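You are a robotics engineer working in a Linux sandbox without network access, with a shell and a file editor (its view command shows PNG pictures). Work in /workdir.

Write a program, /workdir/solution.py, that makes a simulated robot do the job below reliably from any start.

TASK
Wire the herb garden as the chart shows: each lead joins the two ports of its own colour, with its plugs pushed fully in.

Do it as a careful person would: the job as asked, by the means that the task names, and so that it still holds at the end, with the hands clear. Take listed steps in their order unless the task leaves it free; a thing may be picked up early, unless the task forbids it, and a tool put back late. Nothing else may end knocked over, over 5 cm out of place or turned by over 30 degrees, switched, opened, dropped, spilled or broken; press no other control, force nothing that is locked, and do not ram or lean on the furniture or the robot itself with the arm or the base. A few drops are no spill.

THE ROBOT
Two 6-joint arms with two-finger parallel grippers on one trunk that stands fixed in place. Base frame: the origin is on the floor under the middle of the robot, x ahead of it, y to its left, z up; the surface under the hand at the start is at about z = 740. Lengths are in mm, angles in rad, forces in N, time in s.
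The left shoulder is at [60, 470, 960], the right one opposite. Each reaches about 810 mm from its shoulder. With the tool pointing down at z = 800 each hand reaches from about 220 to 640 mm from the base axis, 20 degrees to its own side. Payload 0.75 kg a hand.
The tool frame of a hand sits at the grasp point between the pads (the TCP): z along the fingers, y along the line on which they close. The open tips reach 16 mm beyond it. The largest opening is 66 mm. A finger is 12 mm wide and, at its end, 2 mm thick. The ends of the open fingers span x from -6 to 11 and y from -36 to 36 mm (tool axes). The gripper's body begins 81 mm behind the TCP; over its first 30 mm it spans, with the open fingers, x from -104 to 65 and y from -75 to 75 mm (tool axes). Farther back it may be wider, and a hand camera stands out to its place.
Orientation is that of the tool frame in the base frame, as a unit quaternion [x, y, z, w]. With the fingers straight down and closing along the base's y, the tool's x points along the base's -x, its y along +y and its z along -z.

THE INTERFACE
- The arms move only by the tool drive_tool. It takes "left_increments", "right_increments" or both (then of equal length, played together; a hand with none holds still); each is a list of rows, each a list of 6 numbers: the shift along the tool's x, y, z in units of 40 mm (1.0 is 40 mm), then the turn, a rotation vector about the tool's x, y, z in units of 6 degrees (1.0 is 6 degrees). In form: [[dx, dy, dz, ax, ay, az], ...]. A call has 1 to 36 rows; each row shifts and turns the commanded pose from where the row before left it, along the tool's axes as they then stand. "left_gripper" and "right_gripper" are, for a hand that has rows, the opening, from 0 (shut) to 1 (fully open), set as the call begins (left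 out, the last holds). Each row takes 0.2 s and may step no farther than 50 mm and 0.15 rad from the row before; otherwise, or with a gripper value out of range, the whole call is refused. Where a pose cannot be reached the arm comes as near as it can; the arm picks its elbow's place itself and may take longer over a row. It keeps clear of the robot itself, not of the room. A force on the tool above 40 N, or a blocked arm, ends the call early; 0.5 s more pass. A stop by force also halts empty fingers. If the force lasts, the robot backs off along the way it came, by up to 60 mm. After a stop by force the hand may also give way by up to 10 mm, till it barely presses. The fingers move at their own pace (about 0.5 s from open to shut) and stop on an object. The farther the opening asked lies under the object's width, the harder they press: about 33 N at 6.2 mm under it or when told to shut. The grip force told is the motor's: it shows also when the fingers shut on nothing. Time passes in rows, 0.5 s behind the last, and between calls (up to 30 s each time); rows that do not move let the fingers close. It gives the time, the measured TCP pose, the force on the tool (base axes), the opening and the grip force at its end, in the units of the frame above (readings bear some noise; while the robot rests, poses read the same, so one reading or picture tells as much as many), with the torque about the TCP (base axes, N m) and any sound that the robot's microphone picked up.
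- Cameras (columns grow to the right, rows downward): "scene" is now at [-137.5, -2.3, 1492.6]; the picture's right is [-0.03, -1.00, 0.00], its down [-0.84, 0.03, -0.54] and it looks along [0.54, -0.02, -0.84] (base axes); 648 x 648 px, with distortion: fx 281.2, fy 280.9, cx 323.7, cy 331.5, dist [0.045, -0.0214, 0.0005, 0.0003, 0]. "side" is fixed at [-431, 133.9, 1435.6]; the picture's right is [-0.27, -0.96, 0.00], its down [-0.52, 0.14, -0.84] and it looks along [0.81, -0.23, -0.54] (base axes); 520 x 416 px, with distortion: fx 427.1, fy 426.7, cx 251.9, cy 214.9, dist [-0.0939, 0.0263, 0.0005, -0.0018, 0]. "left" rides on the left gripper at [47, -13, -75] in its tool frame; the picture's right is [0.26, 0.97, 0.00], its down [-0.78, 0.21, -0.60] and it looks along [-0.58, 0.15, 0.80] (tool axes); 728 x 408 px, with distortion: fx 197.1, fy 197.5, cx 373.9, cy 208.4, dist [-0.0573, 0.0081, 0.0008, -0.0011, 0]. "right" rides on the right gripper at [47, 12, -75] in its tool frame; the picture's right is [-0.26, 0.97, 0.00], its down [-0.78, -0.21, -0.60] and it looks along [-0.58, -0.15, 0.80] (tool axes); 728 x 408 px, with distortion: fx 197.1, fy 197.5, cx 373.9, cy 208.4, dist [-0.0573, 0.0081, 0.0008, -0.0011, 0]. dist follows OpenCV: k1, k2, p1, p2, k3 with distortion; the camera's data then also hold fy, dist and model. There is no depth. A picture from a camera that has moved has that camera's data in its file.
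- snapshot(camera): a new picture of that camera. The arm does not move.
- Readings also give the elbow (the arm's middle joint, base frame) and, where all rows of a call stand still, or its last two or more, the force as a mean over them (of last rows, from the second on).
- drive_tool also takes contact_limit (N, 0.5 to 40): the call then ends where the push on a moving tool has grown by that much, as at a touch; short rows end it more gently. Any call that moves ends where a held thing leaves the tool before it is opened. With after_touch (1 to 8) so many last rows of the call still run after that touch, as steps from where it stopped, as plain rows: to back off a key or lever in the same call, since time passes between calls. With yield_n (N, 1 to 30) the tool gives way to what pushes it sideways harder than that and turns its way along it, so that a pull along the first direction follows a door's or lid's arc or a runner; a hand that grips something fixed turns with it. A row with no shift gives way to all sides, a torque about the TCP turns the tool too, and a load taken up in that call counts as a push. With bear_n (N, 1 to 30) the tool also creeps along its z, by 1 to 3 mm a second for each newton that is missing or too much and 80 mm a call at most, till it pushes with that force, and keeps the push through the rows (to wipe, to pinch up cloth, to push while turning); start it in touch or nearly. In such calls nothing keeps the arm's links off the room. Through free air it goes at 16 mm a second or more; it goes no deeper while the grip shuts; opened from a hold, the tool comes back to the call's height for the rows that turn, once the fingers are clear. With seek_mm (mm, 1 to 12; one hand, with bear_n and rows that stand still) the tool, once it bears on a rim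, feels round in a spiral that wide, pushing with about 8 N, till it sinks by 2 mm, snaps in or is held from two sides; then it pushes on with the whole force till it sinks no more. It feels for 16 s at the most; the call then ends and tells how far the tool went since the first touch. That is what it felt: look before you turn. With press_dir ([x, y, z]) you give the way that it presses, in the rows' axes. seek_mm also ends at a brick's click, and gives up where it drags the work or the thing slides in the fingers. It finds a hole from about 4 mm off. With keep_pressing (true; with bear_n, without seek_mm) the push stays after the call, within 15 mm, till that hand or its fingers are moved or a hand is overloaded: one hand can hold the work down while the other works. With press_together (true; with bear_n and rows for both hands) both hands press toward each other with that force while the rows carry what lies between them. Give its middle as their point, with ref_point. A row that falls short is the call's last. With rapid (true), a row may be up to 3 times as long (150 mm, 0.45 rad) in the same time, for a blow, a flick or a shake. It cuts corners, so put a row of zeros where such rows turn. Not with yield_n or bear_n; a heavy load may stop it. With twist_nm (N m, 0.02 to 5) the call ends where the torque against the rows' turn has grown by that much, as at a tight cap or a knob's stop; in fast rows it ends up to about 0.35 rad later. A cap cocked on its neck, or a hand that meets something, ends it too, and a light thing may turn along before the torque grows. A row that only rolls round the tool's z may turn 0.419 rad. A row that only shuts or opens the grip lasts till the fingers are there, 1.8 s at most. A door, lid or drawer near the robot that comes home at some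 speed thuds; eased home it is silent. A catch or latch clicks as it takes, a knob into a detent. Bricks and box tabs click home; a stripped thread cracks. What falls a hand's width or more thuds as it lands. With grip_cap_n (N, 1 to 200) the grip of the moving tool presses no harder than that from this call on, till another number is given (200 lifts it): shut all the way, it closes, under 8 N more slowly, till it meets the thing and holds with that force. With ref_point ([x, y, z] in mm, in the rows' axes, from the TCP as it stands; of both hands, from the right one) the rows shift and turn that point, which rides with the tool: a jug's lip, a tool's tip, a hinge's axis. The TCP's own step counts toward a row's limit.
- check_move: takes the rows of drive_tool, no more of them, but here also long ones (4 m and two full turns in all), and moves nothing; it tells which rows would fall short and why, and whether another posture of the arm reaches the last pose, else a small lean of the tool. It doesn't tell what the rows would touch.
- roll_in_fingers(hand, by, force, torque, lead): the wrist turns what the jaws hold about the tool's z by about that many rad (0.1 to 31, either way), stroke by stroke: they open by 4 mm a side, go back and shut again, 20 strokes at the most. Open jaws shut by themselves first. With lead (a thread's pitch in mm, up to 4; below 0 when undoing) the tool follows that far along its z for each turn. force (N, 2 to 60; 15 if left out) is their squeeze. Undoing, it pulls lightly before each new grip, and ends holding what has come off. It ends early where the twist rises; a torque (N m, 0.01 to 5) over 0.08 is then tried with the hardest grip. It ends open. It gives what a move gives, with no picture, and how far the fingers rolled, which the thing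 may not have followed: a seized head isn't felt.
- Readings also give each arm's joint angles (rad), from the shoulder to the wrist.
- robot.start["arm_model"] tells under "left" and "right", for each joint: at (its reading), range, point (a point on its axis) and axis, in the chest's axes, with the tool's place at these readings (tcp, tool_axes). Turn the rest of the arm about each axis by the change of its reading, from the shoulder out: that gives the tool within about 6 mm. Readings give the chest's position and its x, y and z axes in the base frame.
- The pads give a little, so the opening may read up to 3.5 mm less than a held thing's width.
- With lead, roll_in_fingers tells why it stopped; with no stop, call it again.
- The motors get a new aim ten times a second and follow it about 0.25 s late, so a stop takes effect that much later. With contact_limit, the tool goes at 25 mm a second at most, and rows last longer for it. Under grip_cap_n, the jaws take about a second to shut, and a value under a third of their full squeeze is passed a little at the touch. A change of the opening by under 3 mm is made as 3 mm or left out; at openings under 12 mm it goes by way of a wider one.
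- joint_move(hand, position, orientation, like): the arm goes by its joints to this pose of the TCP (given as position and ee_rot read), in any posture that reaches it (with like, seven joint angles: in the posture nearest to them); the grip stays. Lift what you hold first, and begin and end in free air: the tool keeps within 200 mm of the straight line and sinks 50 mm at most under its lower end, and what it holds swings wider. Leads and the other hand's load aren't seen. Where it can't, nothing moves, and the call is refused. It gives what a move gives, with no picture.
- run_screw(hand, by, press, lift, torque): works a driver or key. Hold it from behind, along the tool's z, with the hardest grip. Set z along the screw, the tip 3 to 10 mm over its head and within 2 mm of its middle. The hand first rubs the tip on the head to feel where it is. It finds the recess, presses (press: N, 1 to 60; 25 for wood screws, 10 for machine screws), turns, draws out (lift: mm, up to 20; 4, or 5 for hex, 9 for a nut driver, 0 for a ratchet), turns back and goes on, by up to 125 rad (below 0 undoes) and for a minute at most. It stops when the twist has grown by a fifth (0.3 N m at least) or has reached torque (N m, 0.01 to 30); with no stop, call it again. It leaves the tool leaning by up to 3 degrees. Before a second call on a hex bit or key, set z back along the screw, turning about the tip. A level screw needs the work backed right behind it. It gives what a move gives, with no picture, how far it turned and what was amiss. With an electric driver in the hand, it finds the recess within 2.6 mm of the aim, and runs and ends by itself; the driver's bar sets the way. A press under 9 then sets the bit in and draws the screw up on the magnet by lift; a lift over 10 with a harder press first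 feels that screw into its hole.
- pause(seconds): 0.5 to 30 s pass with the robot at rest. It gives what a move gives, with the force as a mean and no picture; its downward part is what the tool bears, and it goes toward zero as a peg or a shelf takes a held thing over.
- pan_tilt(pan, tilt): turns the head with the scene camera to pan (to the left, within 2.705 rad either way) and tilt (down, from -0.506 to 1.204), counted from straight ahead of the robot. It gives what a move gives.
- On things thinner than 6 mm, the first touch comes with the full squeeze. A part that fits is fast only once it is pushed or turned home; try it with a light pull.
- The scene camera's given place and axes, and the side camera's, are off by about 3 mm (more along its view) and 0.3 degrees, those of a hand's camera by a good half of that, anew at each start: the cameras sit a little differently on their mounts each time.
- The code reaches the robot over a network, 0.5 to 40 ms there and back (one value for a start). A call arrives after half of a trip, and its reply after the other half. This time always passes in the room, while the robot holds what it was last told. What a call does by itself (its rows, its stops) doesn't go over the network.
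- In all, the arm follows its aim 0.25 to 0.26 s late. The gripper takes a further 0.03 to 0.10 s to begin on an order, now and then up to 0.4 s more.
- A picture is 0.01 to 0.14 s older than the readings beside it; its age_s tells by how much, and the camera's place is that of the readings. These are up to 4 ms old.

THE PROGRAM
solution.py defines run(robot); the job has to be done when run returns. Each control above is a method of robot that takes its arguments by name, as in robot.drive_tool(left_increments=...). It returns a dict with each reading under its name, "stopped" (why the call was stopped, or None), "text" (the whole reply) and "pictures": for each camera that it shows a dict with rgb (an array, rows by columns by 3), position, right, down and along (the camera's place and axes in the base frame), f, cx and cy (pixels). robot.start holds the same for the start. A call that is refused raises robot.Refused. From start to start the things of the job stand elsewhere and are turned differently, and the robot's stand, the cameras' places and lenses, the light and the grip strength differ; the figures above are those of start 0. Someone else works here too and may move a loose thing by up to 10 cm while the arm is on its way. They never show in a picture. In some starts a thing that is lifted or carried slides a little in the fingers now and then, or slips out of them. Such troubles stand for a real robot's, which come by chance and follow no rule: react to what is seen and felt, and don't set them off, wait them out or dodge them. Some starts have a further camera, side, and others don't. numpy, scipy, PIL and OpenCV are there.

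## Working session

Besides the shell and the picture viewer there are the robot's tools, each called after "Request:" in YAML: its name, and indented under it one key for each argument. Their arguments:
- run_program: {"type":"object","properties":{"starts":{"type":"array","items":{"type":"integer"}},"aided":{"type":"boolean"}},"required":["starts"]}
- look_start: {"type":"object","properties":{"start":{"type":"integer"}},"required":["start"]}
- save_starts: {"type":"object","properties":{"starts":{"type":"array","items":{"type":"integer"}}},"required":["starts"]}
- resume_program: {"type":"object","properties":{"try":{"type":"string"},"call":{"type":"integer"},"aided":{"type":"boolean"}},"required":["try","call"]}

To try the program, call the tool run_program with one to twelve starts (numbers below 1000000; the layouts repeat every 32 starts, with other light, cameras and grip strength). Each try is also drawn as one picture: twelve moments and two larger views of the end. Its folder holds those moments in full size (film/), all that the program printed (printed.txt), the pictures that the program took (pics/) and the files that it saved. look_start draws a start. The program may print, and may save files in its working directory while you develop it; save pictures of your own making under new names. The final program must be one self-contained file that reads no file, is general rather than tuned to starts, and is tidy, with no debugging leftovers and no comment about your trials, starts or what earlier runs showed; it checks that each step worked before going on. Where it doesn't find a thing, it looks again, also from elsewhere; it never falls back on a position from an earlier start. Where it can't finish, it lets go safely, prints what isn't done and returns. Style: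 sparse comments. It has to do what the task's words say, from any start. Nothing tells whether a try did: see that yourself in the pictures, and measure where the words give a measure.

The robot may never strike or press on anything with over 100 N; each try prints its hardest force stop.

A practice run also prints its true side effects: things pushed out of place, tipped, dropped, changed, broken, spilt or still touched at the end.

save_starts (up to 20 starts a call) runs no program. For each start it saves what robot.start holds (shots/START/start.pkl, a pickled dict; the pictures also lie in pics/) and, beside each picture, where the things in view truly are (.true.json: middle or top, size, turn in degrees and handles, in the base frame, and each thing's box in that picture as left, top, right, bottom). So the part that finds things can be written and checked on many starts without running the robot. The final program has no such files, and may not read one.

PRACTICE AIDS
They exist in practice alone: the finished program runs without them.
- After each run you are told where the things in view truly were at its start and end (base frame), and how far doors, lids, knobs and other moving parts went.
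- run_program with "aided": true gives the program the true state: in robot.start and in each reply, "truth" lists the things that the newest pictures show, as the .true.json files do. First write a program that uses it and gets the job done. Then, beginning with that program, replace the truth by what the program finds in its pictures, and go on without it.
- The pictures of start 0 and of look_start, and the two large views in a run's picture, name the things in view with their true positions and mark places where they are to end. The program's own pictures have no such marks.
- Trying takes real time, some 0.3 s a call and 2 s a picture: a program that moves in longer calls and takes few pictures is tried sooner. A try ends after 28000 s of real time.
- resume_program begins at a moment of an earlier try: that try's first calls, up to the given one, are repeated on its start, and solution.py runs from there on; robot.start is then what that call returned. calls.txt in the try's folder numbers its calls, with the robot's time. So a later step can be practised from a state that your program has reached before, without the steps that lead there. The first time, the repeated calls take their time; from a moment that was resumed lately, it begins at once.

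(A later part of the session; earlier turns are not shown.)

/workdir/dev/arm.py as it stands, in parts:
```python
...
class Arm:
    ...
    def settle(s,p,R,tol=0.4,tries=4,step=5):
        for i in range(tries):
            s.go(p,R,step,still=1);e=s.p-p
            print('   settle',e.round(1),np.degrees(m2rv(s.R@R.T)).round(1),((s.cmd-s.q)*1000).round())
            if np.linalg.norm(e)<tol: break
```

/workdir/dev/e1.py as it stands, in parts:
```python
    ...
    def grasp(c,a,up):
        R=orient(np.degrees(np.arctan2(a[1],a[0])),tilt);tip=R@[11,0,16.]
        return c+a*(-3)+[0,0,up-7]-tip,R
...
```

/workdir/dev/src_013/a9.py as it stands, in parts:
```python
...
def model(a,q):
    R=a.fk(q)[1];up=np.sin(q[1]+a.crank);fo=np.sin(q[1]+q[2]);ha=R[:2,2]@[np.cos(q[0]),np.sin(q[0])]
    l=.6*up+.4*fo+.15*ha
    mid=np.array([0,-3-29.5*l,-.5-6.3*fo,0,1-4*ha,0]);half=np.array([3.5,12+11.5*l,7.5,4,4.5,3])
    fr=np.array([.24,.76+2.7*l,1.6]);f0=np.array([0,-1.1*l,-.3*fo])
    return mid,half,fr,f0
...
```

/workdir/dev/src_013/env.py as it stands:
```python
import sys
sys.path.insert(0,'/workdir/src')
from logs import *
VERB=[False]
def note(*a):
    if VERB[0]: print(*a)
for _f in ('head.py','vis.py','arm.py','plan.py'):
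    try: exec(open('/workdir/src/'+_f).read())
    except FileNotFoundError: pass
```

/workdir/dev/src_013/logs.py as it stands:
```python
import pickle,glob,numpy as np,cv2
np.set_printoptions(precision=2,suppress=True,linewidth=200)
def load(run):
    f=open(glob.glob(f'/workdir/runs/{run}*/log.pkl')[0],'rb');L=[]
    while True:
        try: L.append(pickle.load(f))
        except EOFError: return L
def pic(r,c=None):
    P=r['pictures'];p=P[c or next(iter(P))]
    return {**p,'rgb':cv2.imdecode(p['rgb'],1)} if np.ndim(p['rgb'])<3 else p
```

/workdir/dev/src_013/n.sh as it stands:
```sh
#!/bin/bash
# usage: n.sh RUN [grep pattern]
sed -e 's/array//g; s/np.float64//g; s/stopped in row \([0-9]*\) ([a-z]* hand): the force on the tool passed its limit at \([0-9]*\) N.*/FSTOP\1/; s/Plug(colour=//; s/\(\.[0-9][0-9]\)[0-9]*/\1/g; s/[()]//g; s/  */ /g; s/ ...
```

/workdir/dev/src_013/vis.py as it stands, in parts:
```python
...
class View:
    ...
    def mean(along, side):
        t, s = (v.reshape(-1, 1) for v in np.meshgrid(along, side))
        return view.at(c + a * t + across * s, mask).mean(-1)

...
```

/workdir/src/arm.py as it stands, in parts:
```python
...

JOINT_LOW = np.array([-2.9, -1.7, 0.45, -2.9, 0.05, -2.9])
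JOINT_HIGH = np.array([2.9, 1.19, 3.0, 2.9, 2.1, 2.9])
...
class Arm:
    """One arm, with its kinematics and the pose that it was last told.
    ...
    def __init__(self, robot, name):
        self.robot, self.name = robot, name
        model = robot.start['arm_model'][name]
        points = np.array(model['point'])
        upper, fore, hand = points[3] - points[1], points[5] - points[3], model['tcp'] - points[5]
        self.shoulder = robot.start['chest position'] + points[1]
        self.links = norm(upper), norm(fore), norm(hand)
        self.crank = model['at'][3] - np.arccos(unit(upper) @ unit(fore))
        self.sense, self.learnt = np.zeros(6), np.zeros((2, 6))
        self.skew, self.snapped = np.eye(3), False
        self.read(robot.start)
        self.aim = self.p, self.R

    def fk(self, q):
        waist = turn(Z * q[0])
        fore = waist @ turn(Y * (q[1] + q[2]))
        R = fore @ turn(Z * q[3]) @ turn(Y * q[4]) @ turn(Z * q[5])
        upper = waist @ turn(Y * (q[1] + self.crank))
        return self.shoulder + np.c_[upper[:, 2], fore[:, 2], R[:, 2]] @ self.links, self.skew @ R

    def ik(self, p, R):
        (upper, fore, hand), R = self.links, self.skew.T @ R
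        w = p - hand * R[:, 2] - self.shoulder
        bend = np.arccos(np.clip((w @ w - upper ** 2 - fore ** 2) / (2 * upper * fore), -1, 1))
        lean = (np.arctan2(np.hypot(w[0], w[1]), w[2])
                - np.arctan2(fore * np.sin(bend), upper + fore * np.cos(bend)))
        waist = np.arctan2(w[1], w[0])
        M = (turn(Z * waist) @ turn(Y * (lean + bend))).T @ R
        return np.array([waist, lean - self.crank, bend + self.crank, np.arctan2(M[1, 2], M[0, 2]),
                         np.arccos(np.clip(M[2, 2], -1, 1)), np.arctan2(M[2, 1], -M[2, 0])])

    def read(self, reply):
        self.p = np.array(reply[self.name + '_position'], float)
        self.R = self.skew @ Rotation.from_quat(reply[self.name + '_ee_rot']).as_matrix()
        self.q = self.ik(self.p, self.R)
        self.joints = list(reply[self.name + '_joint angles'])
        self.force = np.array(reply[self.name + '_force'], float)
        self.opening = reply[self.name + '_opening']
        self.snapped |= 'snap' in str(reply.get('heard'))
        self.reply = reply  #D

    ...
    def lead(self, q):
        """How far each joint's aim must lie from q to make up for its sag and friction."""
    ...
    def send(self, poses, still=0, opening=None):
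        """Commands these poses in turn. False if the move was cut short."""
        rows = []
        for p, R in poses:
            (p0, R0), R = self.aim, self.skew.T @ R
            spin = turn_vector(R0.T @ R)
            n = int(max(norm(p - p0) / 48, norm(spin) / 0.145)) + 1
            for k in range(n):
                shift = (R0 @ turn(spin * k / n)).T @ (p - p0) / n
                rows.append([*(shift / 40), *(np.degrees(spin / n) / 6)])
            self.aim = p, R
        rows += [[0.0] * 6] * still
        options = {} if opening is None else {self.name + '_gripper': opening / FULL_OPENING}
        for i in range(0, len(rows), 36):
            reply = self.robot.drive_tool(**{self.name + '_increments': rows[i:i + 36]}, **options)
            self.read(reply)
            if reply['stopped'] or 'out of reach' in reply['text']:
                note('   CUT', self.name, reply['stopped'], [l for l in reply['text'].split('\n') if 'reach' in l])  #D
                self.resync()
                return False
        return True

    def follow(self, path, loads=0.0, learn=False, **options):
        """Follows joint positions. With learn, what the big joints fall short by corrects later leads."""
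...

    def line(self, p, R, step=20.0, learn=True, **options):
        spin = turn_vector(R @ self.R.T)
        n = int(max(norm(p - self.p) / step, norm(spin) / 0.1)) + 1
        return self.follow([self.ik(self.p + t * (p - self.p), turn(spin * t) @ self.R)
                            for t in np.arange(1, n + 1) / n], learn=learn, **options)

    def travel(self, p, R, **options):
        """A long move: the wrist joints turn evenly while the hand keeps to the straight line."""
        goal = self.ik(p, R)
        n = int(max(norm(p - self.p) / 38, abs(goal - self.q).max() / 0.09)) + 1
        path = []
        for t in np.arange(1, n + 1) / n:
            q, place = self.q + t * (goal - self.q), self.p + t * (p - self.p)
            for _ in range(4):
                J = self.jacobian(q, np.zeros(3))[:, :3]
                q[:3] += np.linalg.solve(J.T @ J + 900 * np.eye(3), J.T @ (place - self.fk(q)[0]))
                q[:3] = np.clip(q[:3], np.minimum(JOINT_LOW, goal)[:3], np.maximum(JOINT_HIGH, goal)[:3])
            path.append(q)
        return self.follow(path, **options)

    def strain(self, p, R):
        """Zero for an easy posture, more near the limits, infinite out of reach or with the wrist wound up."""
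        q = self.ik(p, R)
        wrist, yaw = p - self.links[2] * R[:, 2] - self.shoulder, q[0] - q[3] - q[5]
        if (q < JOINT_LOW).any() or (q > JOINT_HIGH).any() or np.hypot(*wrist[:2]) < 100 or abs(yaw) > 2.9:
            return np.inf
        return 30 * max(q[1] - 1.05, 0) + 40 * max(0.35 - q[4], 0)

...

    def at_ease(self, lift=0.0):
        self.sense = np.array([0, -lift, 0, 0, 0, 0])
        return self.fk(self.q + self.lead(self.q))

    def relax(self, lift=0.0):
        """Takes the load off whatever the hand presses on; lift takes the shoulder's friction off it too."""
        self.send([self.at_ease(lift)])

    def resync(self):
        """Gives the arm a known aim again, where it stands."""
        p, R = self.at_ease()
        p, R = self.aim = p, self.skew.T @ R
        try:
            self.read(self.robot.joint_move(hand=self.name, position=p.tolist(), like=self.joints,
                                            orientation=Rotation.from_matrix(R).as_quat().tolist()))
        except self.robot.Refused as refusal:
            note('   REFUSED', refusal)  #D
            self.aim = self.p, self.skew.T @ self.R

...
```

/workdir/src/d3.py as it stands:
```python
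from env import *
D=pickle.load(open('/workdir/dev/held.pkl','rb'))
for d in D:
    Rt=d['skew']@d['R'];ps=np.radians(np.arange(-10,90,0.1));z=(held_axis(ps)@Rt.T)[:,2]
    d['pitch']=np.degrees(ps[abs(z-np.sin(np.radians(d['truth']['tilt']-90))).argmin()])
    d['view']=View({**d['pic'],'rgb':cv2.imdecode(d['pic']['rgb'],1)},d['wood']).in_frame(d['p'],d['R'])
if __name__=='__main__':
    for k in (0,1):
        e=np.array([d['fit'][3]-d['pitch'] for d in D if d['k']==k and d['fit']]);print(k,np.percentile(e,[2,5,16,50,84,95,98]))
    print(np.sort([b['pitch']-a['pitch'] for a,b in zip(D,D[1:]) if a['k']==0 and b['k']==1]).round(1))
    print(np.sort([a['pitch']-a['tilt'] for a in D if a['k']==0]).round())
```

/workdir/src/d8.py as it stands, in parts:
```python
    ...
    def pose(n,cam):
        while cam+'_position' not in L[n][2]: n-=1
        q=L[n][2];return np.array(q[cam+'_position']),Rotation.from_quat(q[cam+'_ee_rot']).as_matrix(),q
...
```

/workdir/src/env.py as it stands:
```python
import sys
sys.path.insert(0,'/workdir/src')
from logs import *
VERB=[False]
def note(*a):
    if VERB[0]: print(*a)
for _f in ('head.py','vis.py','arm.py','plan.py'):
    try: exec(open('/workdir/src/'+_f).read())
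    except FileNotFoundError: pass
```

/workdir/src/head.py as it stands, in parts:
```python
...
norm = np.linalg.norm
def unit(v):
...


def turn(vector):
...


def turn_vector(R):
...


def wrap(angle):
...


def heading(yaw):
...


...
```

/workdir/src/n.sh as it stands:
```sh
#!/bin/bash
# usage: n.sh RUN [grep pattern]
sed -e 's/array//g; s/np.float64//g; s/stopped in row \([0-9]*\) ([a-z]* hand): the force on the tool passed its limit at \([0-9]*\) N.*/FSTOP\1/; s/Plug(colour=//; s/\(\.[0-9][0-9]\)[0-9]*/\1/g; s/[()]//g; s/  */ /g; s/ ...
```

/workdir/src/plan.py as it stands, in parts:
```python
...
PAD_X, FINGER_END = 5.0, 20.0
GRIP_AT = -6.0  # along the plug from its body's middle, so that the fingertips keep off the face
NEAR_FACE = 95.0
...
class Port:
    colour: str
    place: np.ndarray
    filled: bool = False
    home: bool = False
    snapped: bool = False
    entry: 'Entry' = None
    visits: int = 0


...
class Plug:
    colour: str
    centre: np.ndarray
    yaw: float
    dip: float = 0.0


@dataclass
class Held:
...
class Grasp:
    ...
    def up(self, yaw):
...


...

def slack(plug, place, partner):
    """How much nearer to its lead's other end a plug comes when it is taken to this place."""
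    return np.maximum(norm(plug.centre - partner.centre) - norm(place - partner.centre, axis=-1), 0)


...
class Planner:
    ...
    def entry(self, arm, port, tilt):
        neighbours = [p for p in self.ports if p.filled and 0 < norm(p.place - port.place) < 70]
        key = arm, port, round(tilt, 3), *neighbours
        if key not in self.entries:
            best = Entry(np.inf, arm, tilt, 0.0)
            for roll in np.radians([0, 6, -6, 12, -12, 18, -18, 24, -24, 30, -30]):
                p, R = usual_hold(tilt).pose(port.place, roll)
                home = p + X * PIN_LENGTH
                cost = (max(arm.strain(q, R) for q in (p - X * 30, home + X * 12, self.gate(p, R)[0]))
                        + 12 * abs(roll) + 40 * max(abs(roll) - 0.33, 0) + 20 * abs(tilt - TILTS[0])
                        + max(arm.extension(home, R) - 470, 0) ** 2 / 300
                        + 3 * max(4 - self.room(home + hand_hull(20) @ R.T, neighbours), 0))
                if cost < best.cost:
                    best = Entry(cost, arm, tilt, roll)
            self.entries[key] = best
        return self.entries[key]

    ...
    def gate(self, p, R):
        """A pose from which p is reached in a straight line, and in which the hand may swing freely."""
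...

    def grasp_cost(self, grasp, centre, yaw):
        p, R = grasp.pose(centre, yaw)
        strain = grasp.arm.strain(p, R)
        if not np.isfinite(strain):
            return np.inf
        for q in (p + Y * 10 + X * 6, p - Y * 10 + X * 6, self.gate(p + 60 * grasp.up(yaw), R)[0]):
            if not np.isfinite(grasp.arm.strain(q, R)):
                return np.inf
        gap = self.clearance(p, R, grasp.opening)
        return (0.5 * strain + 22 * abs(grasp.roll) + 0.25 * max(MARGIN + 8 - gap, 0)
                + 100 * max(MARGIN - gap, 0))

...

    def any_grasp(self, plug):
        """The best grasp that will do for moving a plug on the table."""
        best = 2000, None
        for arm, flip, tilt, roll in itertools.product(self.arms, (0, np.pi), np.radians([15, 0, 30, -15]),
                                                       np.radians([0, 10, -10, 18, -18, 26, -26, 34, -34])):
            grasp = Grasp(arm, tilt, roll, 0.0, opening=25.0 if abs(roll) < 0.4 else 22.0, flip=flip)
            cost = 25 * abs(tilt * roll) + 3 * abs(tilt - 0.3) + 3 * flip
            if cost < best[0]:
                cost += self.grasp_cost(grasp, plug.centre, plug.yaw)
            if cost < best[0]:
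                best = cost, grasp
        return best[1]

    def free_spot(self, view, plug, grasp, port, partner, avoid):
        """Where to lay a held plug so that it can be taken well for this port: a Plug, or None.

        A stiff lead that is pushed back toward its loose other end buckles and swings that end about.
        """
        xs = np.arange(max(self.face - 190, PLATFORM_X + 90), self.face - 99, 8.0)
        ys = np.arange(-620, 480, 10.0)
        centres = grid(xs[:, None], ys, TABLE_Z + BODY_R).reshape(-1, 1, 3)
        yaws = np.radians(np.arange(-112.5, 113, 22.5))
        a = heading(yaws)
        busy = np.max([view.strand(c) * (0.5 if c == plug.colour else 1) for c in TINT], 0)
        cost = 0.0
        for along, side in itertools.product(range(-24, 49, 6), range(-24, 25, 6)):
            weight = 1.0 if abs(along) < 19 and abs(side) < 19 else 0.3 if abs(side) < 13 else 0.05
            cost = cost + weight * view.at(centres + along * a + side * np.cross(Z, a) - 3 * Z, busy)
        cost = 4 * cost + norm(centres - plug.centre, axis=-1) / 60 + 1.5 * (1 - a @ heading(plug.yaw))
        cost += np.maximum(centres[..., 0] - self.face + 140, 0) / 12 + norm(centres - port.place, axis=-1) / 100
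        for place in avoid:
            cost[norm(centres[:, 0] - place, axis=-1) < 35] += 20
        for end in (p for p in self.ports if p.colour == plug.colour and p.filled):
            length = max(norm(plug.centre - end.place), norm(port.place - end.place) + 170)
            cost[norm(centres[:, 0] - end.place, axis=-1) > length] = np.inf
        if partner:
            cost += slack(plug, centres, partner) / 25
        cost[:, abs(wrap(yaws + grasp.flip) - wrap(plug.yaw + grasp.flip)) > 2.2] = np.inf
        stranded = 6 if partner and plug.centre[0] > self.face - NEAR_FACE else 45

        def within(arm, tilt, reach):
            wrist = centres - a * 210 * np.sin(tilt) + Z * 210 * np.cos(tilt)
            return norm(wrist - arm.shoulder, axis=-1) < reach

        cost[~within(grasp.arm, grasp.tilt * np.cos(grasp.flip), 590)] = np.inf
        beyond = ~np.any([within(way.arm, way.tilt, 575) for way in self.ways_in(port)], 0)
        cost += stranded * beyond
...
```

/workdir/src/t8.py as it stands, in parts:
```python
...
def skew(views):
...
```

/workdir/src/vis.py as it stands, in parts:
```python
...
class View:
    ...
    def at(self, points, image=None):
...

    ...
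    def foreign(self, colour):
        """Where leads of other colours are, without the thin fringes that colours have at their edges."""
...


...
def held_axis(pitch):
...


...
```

```bash
cd /workdir/src; for f in head vis arm plan job; do cp $f.py ${f}_020.py; done; cat p1.py d13.py; python3 p1.py 020_start11 | cut -c1-260
python3 - <<'E'
from env import *
L=load('020_start10')
class R: start=L[0][2]
np.set_printoptions(precision=3,suppress=True)
for n in ('left','right'):
    a=Arm(R,n)
    for k in (0,40,100,200):
        r=L[k][2]
        if n+'_position' in r:
            a.read(r); print(n,a.q,np.array(a.joints))
print(R.start['arm_model']['left']['range'])
E
```

```text
import sys,re,glob
for run in sys.argv[1:]:
    print('==',run)
    cur=None
    for l in open(glob.glob(f'/workdir/runs/{run}*/notes.txt')[0]):
        l=l.replace('array','').replace('np.float64','')
        if l.startswith('PLUG'): 
            m=re.search(r"colour='(\w+)'.*\) (left|right) \[(.*?)\] \[(.*?)\]",l);head=f"{m[1][:3]} {m[2][0]} {re.sub(' +',' ',m[3])} y{m[4].split()[1]}";tr=[]
        elif l.strip().startswith('held ('):
            held=re.findall(r'-?[\d.]+',l)[:4]
        elif 'push F' in l:
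            m=re.search(r'F (\S+) \S+ d (\S+) .*(True|False) \[\((\d+)',l)
            if m: tr.append(f"{int(m[4])%50}{'*' if m[3]=='True' else ''}")
            last=m
        elif 'RESULT' in l:
            print(head,'h',*held,'|',' '.join(tr[:22]),'F',last[1],'d',last[2],'gap',l.split()[2]);tr=[]
from d3 import *
sys.path.append('/workdir/dev');from tile import tile
def caught(view,colour,centre,pitch):
    a=held_axis(pitch);across=unit(np.cross(a,view.p-centre))
    P=centre+np.arange(-4,11,1.0)[:,None,None]*a+np.arange(-7,7.1,0.5)[:,None]*across
    return round(float((view.at(P,view.foreign(colour))>0.3).mean()),2)
R=[]
for d in D:
    if d['k']==0:
        f=d['fit'] or [0,-2,18,30]
        R.append((caught(d['view'],d['col'],np.array(f[:3]),np.radians(f[3])),d));d['view'].masks={}
R.sort(key=lambda r:-r[0]);print(len(R),[r[0] for r in R[:40]])
ims=[]
for w,d in R[:12]:
    im=np.ascontiguousarray(d['view'].rgb[::-1,::-1,::-1][170:330,290:420].astype(np.uint8));im=cv2.resize(im,None,fx=2,fy=2,interpolation=cv2.INTER_CUBIC)
    cv2.putText(im,f"{w} {d['run']} {d['n']} {'' if d['fit'] else 'N'}",(3,16),0,0.55,(255,255,255),2);ims.append(im)
tile(ims,6)
== 020_start11
red l 30. 0. 6. y300. h -1.1 -0.5 17.1 29.5 | 32 35 38 40 41 43 45 48 1* 1* 1* F 12.00 d 35.02 gap 0.34
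yel l  25. -15. 0. y166. h -5.6 -1.2 17.3 26.2 | 35 39 40 40 41 42 44 46 48 0* 1* 1* F 15.00 d 39.12 gap 1.77
ora r  30. 0. -18. y-432. h 1. -3.3 17.2 30.5 | 33 38 41 42 43 47 0* 1* 1* F 9.00 d 34.89 gap 2.47
blu r 30. 0. 18. y-52. h 5.9 -3.2 20.5 29.8 | 32 37 39 40 40 41 43 46 49 49 49 49 49 49 49 49 49 49 F 33 d 35.62 gap 1.39
gre r 30. 0. 0. y-240. h 1.7 -3.4 21.4 29.5 | 34 38 40 41 41 42 44 46 47 49 0* 0* F 15.00 d 39.47 gap 1.73
blu r 30. 0. -6. y-330. h 3.3 -3.3 16.3 31.3 | 36 40 42 44 47 49 1* 1* 1* F 12.00 d 31.58 gap -0.11
ora r 30. 0. 6. y-94. h 1.6 -3.8 19.7 23.7 | 32 36 39 39 40 41 43 46 49* 1* 1* F 18.00 d 33.35 gap 0.31
red r 30. 0. 18. y-10. h -0.5 -3.3 22.9 29.0 | 31 35 38 39 40 42 45 46 48 1* 1* 1* F 15.00 d 39.97 gap -0.04
yel l  30. 0. -18. y36. h 1.1 -1.1 11.2 38.0 | 33 35 38 39 41 43 48 1* 1* 1* F 18.00 d 31.33 gap 1.32
gre r 30. 0. 0. y-134. h 2.6 -3.4 12.1 27.5 | 32 36 39 40 41 43 44 47 49 49* F 12.00 d 34.76 gap 0.70
left [-1.     0.751  0.679  0.001  1.727 -0.997] [0.998 0.754 0.    0.675 0.    1.73  0.997]
left [ 0.071 -0.302  1.987 -0.007  1.633  0.075] [-0.072 -0.3    0.     1.986  0.007  1.634 -0.077]
left [ 0.071 -0.303  1.987 -0.007  1.633  0.075] [-0.072 -0.302  0.     1.986  0.007  1.634 -0.077]
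left [-0.748  0.456  1.919  0.745  0.514 -1.453] [ 0.747  0.457  0.     1.918 -0.744  0.515  1.45 ]
right [ 0.349 -0.091  1.641 -0.002  1.599  0.345] [ 0.347 -0.089  0.     1.639  0.     1.602  0.344]
right [-0.393  0.247  2.462  1.579  0.364 -1.858] [-0.393  0.246  0.     2.461  1.573  0.363 -1.852]
right [ 0.837  0.572  1.745 -0.58   0.625  1.264] [ 0.838  0.572  0.     1.744 -0.579  0.625  1.264]
right [-0.042 -0.294  1.993 -0.027  1.632 -0.056] [-0.04  -0.293  0.     1.993 -0.028  1.634 -0.054]
[[-3.05433, 3.05433], [-1.81514, 1.22173], [0.0, 0.0], [0.03491, 3.10669], [-3.05433, 3.05433], [-1.8326, 2.19911], [-3.05433, 3.05433]]
```

```bash
cd /workdir/src; cat d1.py d3.py d8.py d11.py; grep -h -B1 CUT ../runs/019*/notes.txt ../runs/020*/notes.txt | grep CUT | sed -e 's/[0-9.]\+/N/g' | cut -c1-200 | sort | uniq -c
```

```text
# dataset of held pictures: picture in tool frame, colour, fit, truth
from env import *
import re,sys
D=[]
for f in [f for f in sorted(glob.glob('/workdir/runs/0[1-9][0-9]*/notes.txt')) if f[14:17]>='017']:
    run=f[14:].split('/')[0];L=load(run+'/'if 0 else run);T=open(f).read().replace('array','').replace('np.float64','').split('\n')
    skew={'left':np.eye(3),'right':np.eye(3)};wood={}
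    face=None
    for l in T:
        s=l.strip()
        if s.startswith('ports [') : face=float(re.search(r'\[(\d+)\.',s)[1])
        if l.startswith(('PLUG','MOVE')): col=re.search(r"'(\w+)'",l)[1];k=0;tilt=float(re.search(r'(left|right) \[\s*(-?\d+)',l)[2])
        if s.startswith('pic'):
            n,cam=int(s.split()[1]),s.split()[2]
            if cam!='scene' and cam not in wood: wood[cam]=View(pic(L[n][2])).balance(face)
        if s.startswith('skew'): skew[cam]=turn(np.radians(list(map(float,re.findall(r'-?\d+\.?\d*',s)))))@skew[cam]
        if s.startswith('again'): k=-99
        if s.startswith(('held (','held None')):
            r=L[n][2];m=n
            while cam+'_position' not in L[m][2]: m-=1
            q=L[m][2];p=np.array(q[cam+'_position']);R=Rotation.from_quat(q[cam+'_ee_rot']).as_matrix()
            tr=[t for t in r.get('truth',q.get('truth',[])) if t['name']==col+' plug' and norm(p-t['centre'])<75]
            fit=list(map(float,re.findall(r'-?[\d.]+',s)[:4])) if 'None' not in s[:10] else None
            if k>=0 and tr: D.append(dict(run=run,n=n,k=k,col=col,cam=cam,pic=r['pictures'][cam],p=p,R=R,skew=skew[cam],wood=wood[cam],face=face,fit=fit,truth=tr[0],tilt=tilt))
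            k+=1
pickle.dump(D,open('/workdir/dev/held.pkl','wb'));print(len(D),D[0]['truth'])
from env import *
D=pickle.load(open('/workdir/dev/held.pkl','rb'))
for d in D:
    Rt=d['skew']@d['R'];ps=np.radians(np.arange(-10,90,0.1));z=(held_axis(ps)@Rt.T)[:,2]
    d['pitch']=np.degrees(ps[abs(z-np.sin(np.radians(d['truth']['tilt']-90))).argmin()])
    d['view']=View({**d['pic'],'rgb':cv2.imdecode(d['pic']['rgb'],1)},d['wood']).in_frame(d['p'],d['R'])
if __name__=='__main__':
    for k in (0,1):
        e=np.array([d['fit'][3]-d['pitch'] for d in D if d['k']==k and d['fit']]);print(k,np.percentile(e,[2,5,16,50,84,95,98]))
    print(np.sort([b['pitch']-a['pitch'] for a,b in zip(D,D[1:]) if a['k']==0 and b['k']==1]).round(1))
    print(np.sort([a['pitch']-a['tilt'] for a in D if a['k']==0]).round())
# dataset of lying pictures
from env import *
import re,sys
D=[]
num=lambda s:list(map(float,re.findall(r'-?\d+\.?\d*',s)))
for f in [f for f in sorted(glob.glob('/workdir/runs/0[1-9][0-9]*/notes.txt')) if f[14:17]>='017']:
    run=f[14:].split('/')[0];L=load(run);T=open(f).read().replace('array','').replace('np.float64','').split('\n')
    skew={'left':np.eye(3),'right':np.eye(3)};wood={};cur=[]
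    def pose(n,cam):
        while cam+'_position' not in L[n][2]: n-=1
        q=L[n][2];return np.array(q[cam+'_position']),Rotation.from_quat(q[cam+'_ee_rot']).as_matrix(),q
    for l in T:
        s=l.strip()
        if s.startswith('ports [') : face=float(re.search(r'\[(\d+)\.',s)[1])
        if l.startswith(('PLUG','MOVE')): col=re.search(r"'(\w+)'",l)[1];cur=[];seen=-1
        if s.startswith('pic'):
            n,cam=int(s.split()[1]),s.split()[2]
            if cam!='scene' and cam not in wood: wood[cam]=View(pic(L[n][2])).balance(face)
        if s.startswith('skew'): skew[cam]=turn(np.radians(num(s)))@skew[cam]
        if s.startswith('lying') and seen!=n:
            seen=n;v=num(s);p,R,q=pose(n,cam)
            tr=sorted([t for t in q['truth'] if t['name']==col+' plug'],key=lambda t:norm(np.array(v[1:4])-t['centre']))
            cur.append(dict(run=run,n=n,k=len(cur),col=col,cam=cam,pic=L[n][2]['pictures'][cam],p=p,skew=skew[cam],wood=wood[cam],face=face,c0=np.array(v[1:4]),yaw0=np.radians(v[4]),fit=v[5:],truth=tr[0] if tr else None));D.append(cur[-1])
        if s.startswith('held (') and cur:
            m=n
            while not(L[m][0]=='drive_tool' and L[m][1].get(cam+'_gripper')==0): m-=1
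            p,R,_=pose(m,cam);ref=p+skew[cam]@R@np.array(num(s)[:3])
            for d in cur: d['ref']=ref
            cur=[]
pickle.dump(D,open('/workdir/dev/lying.pkl','wb'));print(len(D))
from env import *
D=pickle.load(open('/workdir/dev/lying.pkl','rb'))
class Both(View):
    pass
res={}
for d in D:
    P={**d['pic'],'rgb':cv2.imdecode(d['pic']['rgb'],1)}
    if d['truth'] is None or norm(d['truth']['centre']-d['c0'])>45: continue
    a=View(P,d['wood']).turned(d['skew'],d['p']);b=View(P,d['wood']).turned(d['skew'],d['p']);b.balance(d['face'])
    c=View(P,(a.wood+b.wood)/2).turned(d['skew'],d['p'])
    g=np.arange(-18,18.1,1.5)
    for name,v in zip('abc',(a,b,c)):
        f=find_lying(v,v.mask(d['col']),d['c0'][0]+g,d['c0'][1]+g,d['c0'][2],d['yaw0'],0.3)
        fit=fit_lying(v,d['col'],f[0][1],f[0][2]) if f else None
        res.setdefault((name,d['col']),[]).append((f[0][0] if f else 0,fit[2] if fit else 0,abs(b.wood-a.wood)))
for k in sorted(res,key=lambda k:k[::-1]):
    E=np.array(res[k]);print(k,len(E),'score',np.percentile(E[:,0],[0,5,50]),'share',np.percentile(E[:,1],[0,2,5,16,50]),(E[:,1]<0.33).sum(),E[:,2].max().round(2))
      1    CUT left None ['left hand out of reach, approached as far as the arm can: row N (row N: joint N at its end (N is at the shoulder); short by N mm and N rad)']
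      3    CUT left stopped in row N (left hand): the force on the tool passed its limit at N N (the readings are from after the stop); the commanded pose is now the measured one []
      4    CUT left stopped in row N (left hand): the held thing left the tool; the commanded pose is now the measured one []
      4    CUT right None ["right hand out of reach, approached as far as the arm can: row N (row N: the arm can't take that pose from this posture; short by N mm and N rad)"]
     19    CUT right None ['right hand out of reach, approached as far as the arm can: row N (row N: joint N at its end (N is at the shoulder); short by N mm and N rad)']
     35    CUT right None ['right hand out of reach, approached as far as the arm can: row N (row N: joint N, N at its end (N is at the shoulder); short by N mm and N rad)']
    144    CUT right stopped in row N (right hand): the force on the tool passed its limit at N N (the readings are from after the stop); the commanded pose is now the measured one []
      3    CUT right stopped in row N (right hand): the held thing left the tool; the commanded pose is now the measured one []
```

```bash
cd /workdir/src; python3 - <<'E'
def sub(f, pairs):
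    s=open(f).read()
    for a,b in pairs:
        assert s.count(a)==1,(f,a,s.count(a))
        s=s.replace(a,b)
    open(f,'w').write(s)
sub('arm.py',[
("-2.9, 0.05, -2.9])","-2.9, -1.7, -2.9])"),
("""        self.sense, self.learnt =""","""        mirror = np.sign(model['axis'][0][2])
        self.signs = np.array([mirror, 1, 1, mirror, 1, mirror])
        self.sense, self.learnt ="""),
("""    def ik(self, p, R):
""","""    def ik(self, p, R, near=None):
        \"\"\"Joint angles for a pose. Of the wrist's two postures: the one nearer to near, or the less twisted.\"\"\"
"""),
("""        return np.array([waist, lean - self.crank, bend + self.crank, np.arctan2(M[1, 2], M[0, 2]),
                         np.arccos(np.clip(M[2, 2], -1, 1)), np.arctan2(M[2, 1], -M[2, 0])])
""","""        q = np.array([waist, lean - self.crank, bend + self.crank, np.arctan2(M[1, 2], M[0, 2]),
                      np.arccos(np.clip(M[2, 2], -1, 1)), np.arctan2(M[2, 1], -M[2, 0])])
        flipped = np.r_[q[:3], wrap(q[3] + np.pi), -q[4], wrap(q[5] + np.pi)]
        return flipped if (abs(q[3]) > 2 if near is None else norm(flipped - near) < norm(q - near)) else q
"""),
("""        self.q = self.ik(self.p, self.R)
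        self.joints = list(reply[self.name + '_joint angles'])
""","""        self.q = self.ik(self.p, self.R, self.signs * np.delete(reply[self.name + '_joint angles'], 2))
"""),
("""    def line(self, p, R, step=20.0, learn=True, **options):
        spin = turn_vector(R @ self.R.T)
        n = int(max(norm(p - self.p) / step, norm(spin) / 0.1)) + 1
        return self.follow([self.ik(self.p + t * (p - self.p), turn(spin * t) @ self.R)
                            for t in np.arange(1, n + 1) / n], learn=learn, **options)

    def travel(self, p, R, **options):
        \"\"\"A long move: the wrist joints turn evenly while the hand keeps to the straight line.\"\"\"
        goal = self.ik(p, R)
""","""    def through(self, poses):
        path = [self.q]
        for p, R in poses:
            path.append(self.ik(p, R, path[-1]))
        return path[1:]

    def line(self, p, R, step=20.0, learn=True, **options):
        spin = turn_vector(R @ self.R.T)
        n = int(max(norm(p - self.p) / step, norm(spin) / 0.1)) + 1
        poses = [(self.p + t * (p - self.p), turn(spin * t) @ self.R) for t in np.arange(1, n + 1) / n]
        return self.follow(self.through(poses), learn=learn, **options)

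    def travel(self, p, R, near=None, **options):
        \"\"\"A long move: the wrist joints turn evenly while the hand keeps to the straight line.\"\"\"
        goal = self.ik(p, R, near)
"""),
("""    def strain(self, p, R):
""","""    def strain(self, p, R, near=None):
"""),
("""        q = self.ik(p, R)
        wrist, yaw""","""        q = self.ik(p, R, near)
        wrist, yaw"""),
("max(0.35 - q[4], 0)","max(0.35 - abs(q[4]), 0)"),
("""    def at_ease(self, lift=0.0):
        self.sense = np.array([0, -lift, 0, 0, 0, 0])
        return self.fk(self.q + self.lead(self.q))

""","""    def at_ease(self, q, lift=0.0):
        self.sense = np.array([0, -lift, 0, 0, 0, 0])
        return self.fk(q + self.lead(q))

"""),
("self.send([self.at_ease(lift)])","self.send([self.at_ease(self.q, lift)])"),
("""    def resync(self):
        \"\"\"Gives the arm a known aim again, where it stands.\"\"\"
        p, R = self.at_ease()
        p, R = self.aim = p, self.skew.T @ R
        try:
            self.read(self.robot.joint_move(hand=self.name, position=p.tolist(), like=self.joints,
""","""    def settle(self, q):
        \"\"\"Goes by the joints to a posture, which gives the arm a known aim again.\"\"\"
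        p, R = self.at_ease(q)
        p, R = self.aim = p, self.skew.T @ R
        try:
            self.read(self.robot.joint_move(hand=self.name, position=p.tolist(),
                                            like=np.insert(self.signs * q, 2, 0).tolist(),
"""),
("                self.resync()\n","                self.settle(self.q)\n"),
("""        path = []
        for k, lean in enumerate(leans, 1):
            axes = turn(lean) @ R
            path.append(self.ik(pivot + advance * k / len(leans) - axes @ point, axes))
""","""        path = self.through((pivot + advance * k / len(leans) - turn(lean) @ R @ point, turn(lean) @ R)
                            for k, lean in enumerate(leans, 1))
"""),
])
sub('plan.py',[
("GRIP_AT = -6.0","GRIP_AT = -7.0"),
("""    snapped: bool = False
""","""    snapped: bool = False
    firm: bool = False
    pushes: int = 0
"""),
("""    dip: float = 0.0
""","""    dip: float = 0.0
    port: Port = None
    partner: 'Plug' = None
"""),
("""def slack(plug, place, partner):
    \"\"\"How much nearer to its lead's other end a plug comes when it is taken to this place.\"\"\"
    return np.maximum(norm(plug.centre - partner.centre) - norm(place - partner.centre, axis=-1), 0)
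""","""def slack(plug, place):
    \"\"\"How much nearer to its lead's loose other end a plug comes when it is taken to this place.\"\"\"
    other = plug.partner.centre
    return np.maximum(norm(plug.centre - other) - norm(place - other, axis=-1), 0)
"""),
("""                cost = (max(arm.strain(q, R) for q in (p - X * 30, home + X * 12, self.gate(p, R)[0]))
""","""                near = arm.ik(p, R)
                cost = (max(arm.strain(q, R, near) for q in (p - X * 30, home + X * 12, self.gate(p, R)[0]))
"""),
("""        for q in (p + Y * 10 + X * 6, p - Y * 10 + X * 6, self.gate(p + 60 * grasp.up(yaw), R)[0]):
            if not np.isfinite(grasp.arm.strain(q, R)):
""","""        near = grasp.arm.ik(p, R)
        for q in (p + Y * 10 + X * 6, p - Y * 10 + X * 6, self.gate(p + 60 * grasp.up(yaw), R)[0]):
            if not np.isfinite(grasp.arm.strain(q, R, near)):
"""),
("""    def any_grasp(self, plug):
        \"\"\"The best grasp that will do for moving a plug on the table.\"\"\"
""","""    def any_grasp(self, plug, tried):
        \"\"\"The best grasp that will do for moving a plug on the table, unlike those tried if there is one.\"\"\"
"""),
("""            cost = 25 * abs(tilt * roll) + 3 * abs(tilt - 0.3) + 3 * flip
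""","""            cost = (25 * abs(tilt * roll) + 3 * abs(tilt - 0.3) + 3 * flip
                    + sum(15 + 15 * (abs(g.tilt - tilt) < 0.1) for g in tried if g.arm is arm and g.flip == flip))
"""),
("""    def free_spot(self, view, plug, grasp, port, partner, avoid):
        \"\"\"Where to lay a held plug so that it can be taken well for this port: a Plug, or None.
""","""    def free_spot(self, view, plug, grasp, avoid, close_by):
        \"\"\"Where to lay a held plug so that it can be taken well for its port: a Plug, or None.
"""),
("""        xs = np.arange(max(self.face - 190""","""        port = plug.port
        xs = np.arange(max(self.face - 190"""),
("""        cost = 4 * cost + norm(centres - plug.centre, axis=-1) / 60 + 1.5 * (1 - a @ heading(plug.yaw))
""","""        cost = 4 * cost + 1.5 * (1 - a @ heading(plug.yaw))
        cost += norm(centres - plug.centre, axis=-1) / (8 if close_by else 60)
"""),
("""        if partner:
            cost += slack(plug, centres, partner) / 25
""","""        if plug.partner:
            cost += slack(plug, centres) / 25
"""),
("stranded = 6 if partner and plug.centre[0] > self.face - NEAR_FACE else 45","stranded = 6 if close_by or (plug.partner and plug.centre[0] > self.face - NEAR_FACE) else 45"),
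])
E
grep -n "resync\|\.joints" *.py | grep -v _0; python3 d8.py; python3 - <<'E'
import sys;sys.path.insert(0,'/workdir/src')
from d3 import *
import re
def caught(view,colour,centre,pitch,w,lo,hi):
    a=held_axis(pitch);across=unit(np.cross(a,view.p-centre))
    mid=centre-((centre-[5,0,15.5])@a)*a
    P=mid+np.arange(lo,hi,1.0)[:,None,None]*a+np.arange(-w,w+.1,0.5)[:,None]*across
    return round(float((view.at(P,view.foreign(colour))>0.3).mean()),2)
out={}
for d in D:
    if d['k']==0:
        f=d['fit'] or [0,-2,18,30]
        y=-1 if d['cam']=='left' else -3
        for name,(c,p) in dict(fit=(np.array(f[:3]),np.radians(f[3])),nom=(np.array([0,y,18.5]),np.radians(d['tilt']))).items():
            for w,lo,hi in ((7,2,17),(5,2,17),(6,-4,12)):
                out.setdefault((name,w,lo,hi),[]).append((caught(d['view'],d['col'],c,p,w,lo,hi),d['run'][:3]+d['run'][9:],d['n']))
        d['view'].masks={}
for k,v in out.items(): print(k,sorted(v)[::-1][:7])
E
```

```text
a1.py:18:            out.append(dict(i=i,n=n,q0=q0,q=a.q.copy(),qc=a.ik(*a.aim),p=a.p,pc=a.aim[0],R=a.R,Rc=a.aim[1],f=a.force,op=a.opening,stop=bool(r['stopped']),rows=len(rows),t=r['time'],bear='bear_n' in k, joints=a.joints))
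a1.py:21:            out.append(dict(i=i,n=n,q0=q0,q=a.q.copy(),qc=a.ik(*a.aim),p=a.p,pc=a.aim[0],R=a.R,Rc=a.aim[1],f=a.force,op=a.opening,stop=False,rows=0,t=r['time'],bear=False, joints=a.joints))
job.py:206:        arm.resync()
job.py:534:            arm.resync()
756
('fit', 7, 2, 17) [(0.42, '02011', 672), (0.3, '0196', 437), (0.18, '0206', 620), (0.03, '0175', 857), (0.0, '0209', 555), (0.0, '0209', 502), (0.0, '0209', 449)]
('fit', 5, 2, 17) [(0.47, '02011', 672), (0.37, '0196', 437), (0.06, '0206', 620), (0.04, '0175', 857), (0.0, '0209', 555), (0.0, '0209', 502), (0.0, '0209', 449)]
('fit', 6, -4, 12) [(0.51, '02011', 672), (0.31, '0196', 437), (0.14, '0206', 620), (0.03, '0175', 857), (0.02, '0205', 566), (0.0, '0209', 555), (0.0, '0209', 502)]
('nom', 7, 2, 17) [(0.47, '02011', 672), (0.31, '0196', 437), (0.23, '0206', 620), (0.03, '0194', 271), (0.02, '0196', 624), (0.01, '0177', 595), (0.01, '0175', 857)]
('nom', 5, 2, 17) [(0.52, '02011', 672), (0.29, '0196', 437), (0.13, '0206', 620), (0.01, '0194', 271), (0.01, '0174', 561), (0.0, '0209', 555), (0.0, '0209', 502)]
('nom', 6, -4, 12) [(0.47, '02011', 672), (0.23, '0196', 437), (0.2, '0206', 620), (0.04, '0175', 365), (0.0, '0209', 555), (0.0, '0209', 502), (0.0, '0209', 449)]
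```

```bash
cd /workdir; W=130 src/n.sh 020_start8 'PLUG|MOVE|FAIL|RESULT|VISIT|SEARCH|TROUBLE|CUT' | uniq -c | head -50; W=130 src/n.sh 020_start11 | grep -A14 -B12 'pic 672'
```

```text
      1 PLUG 'yellow', centre=[403., 92., 747.], yaw=1.57, dip=0.0 left [25. -8. 0.] [502. 166. 782.] 4.82 t 7.50
      1  RESULT yellow 0.56 True [501, 165, 782, 90, 90] t 77.50
      1 PLUG 'red', centre=[441.5, 375. , 747. ], yaw=1.57, dip=0.0 left [30. -8. 6.] [502. 302. 782.] 5.06 t 84.60
      1  RESULT red 1.01 True [501, 300, 782, 98, 90] t 153.20
      1 PLUG 'orange', centre=[296.5, -255. , 747. ], yaw=4.63, dip=0.0 right [30. 0. -12.] [502. -424. 782.] 0.00 t 160.50
      1  RESULT orange 1.36 True [501, -430, 782, 108, 91] t 226.30
      1 PLUG 'blue', centre=[457. , 61.5, 747. ], yaw=1.30, dip=0.0 right [30. -15. 18.] [502. -46. 782.] 5.76 t 233.10
      1  CUT right FSTOP4
      1  RESULT blue 1.47 True [499, -50, 782, 89, 90] t 327.30
      1 PLUG 'orange', centre=[317., 98., 747.], yaw=1.49, dip=0.0 right [30. 0. 6.] [502. -90. 782.] 0.00 t 335.20
      1  RESULT orange 0.68 True [501, -92, 782, 125, 91] t 409.20
      1 PLUG 'red', centre=[441. , -188.5, 747. ], yaw=4.71, dip=0.0 right [30. 15. 18.] [502. -4. 782.] 7.75 t 416.80
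      1  CUT right FSTOP9
      1  RESULT red 0.65 True [501, -8, 782, 88, 90] t 495.40
      1 PLUG 'green', centre=[363., -191., 747.], yaw=4.71, dip=0.0 right [30. 0. 0.] [502. -236. 782.] 0.00 t 503.20
      1  RESULT green 0.53 True [501, -240, 782, 86, 91] t 564.50
      1 PLUG 'yellow', centre=[371. , -154.5, 747. ], yaw=4.89, dip=0.0 left [37. 0. -18.] [502. 36. 782.] 2.11 t 571.80
      1  RESULT yellow 1.36 True [501, 34, 782, 90, 90] t 644.90
      1 PLUG 'blue', centre=[398.5, -273. , 747. ], yaw=4.89, dip=0.0 right [30. 0. -6.] [502. -324. 782.] 0.00 t 653.60
      1  RESULT blue 0.76 True [501, -330, 782, 89, 91] t 715.00
      1 SEARCH
      1 PLUG 'green', centre=[375.5, 82.5, 747. ], yaw=1.67, dip=0.0 right [30. 0. 0.] [502. -130. 782.] 0.00 t 739.80
      1  FAIL green unseen
      1 SEARCH
      1 PLUG 'green', centre=[375. , 82.5, 747. ], yaw=1.65, dip=0.0 right [30. 0. 0.] [502. -130. 782.] 0.00 t 779.90
      1  FAIL green unseen
      1 SEARCH
      1 PLUG 'green', centre=[398.5, -21. , 747. ], yaw=5.13, dip=0.0 right [25. 15. 0.] [502. -130. 782.] 8.69 t 809.20
      1  FAIL green unseen
      1 SEARCH
      1 PLUG 'green', centre=[375., 81., 747.], yaw=1.65, dip=0.0 right [30. 0. 0.] [502. -130. 782.] 0.00 t 841.80
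      1  FAIL green unseen
      1 SEARCH
 fingers blocked 89.39 at 0 12.50 12.50 covered 14.39 dip 0.92
 track [0.4 -0.6 0.4] [-0.2 -0.2 3.5 0.3 0.1 -0.8] [-13. -14.8 5.2]
 down 0.00 -0.23 [-14.2 -17.7 5.9]
 down 3.00 0.67 [-3.7 -3.1 4.7]
 down 6.00 2.27 [-10.9 -13.1 8.7]
 down 9.00 5.17 [-13.9 -16.6 11.1]
 touch [-4.2 -3.1 -4.7] [1.7 2.4 -2.8]
 shut 12.90 [3.9 -3.2 23.1]
 track [0.8 -0.8 -1.3] [-0.2 -0.2 3.5 0.3 0.1 -0.8] [2.9 4.2 -9. ]
 track [2.2 10.9 12.6] [-2.6 1.6 3.5 0.3 0.1 2.8] [19. 26.9 -5.9]
 track [-0.8 4.7 -1.8] [-2.6 -1.2 5.8 0.3 0.1 2.8] [3.4 8.9 -11.5]
 CUT right FSTOP2
 pic 672 right
 held fit 0.92 [3.9, -3.7, 21.3], [-0.9, 0. , 0.5], 0.17
 held None 12.70 [395, 61, 814, 137, 78] [3.9 -3.2 23.1] 30.00
 track [4. 1.5 -1.4] [-2.6 -3.7 5.8 1.3 0.1 5.2] [23.8 29.3 -10.9]
 CUT right FSTOP3
 CUT right FSTOP3
 CUT right FSTOP4
 aim -26 [-62.4 224.3 48.5] [0. 0. 0.] [5.2 8.7 -6. ] [407, 56, 822, 110, 69]
 CUT right FSTOP4
 aim -12 [-72.6 222.7 52.3] [0. -134.6 -29.1] [9.2 14.3 -5.8] [411, 54, 822, 111, 71]
 pic 682 right
 held fit 0.66 None
 held None 12.70 [411, 54, 822, 111, 71] [3.9 -3.2 23.1] 30.00
 arch 0.00 [497.7 -137.6 769.9]
 CUT right FSTOP5
```

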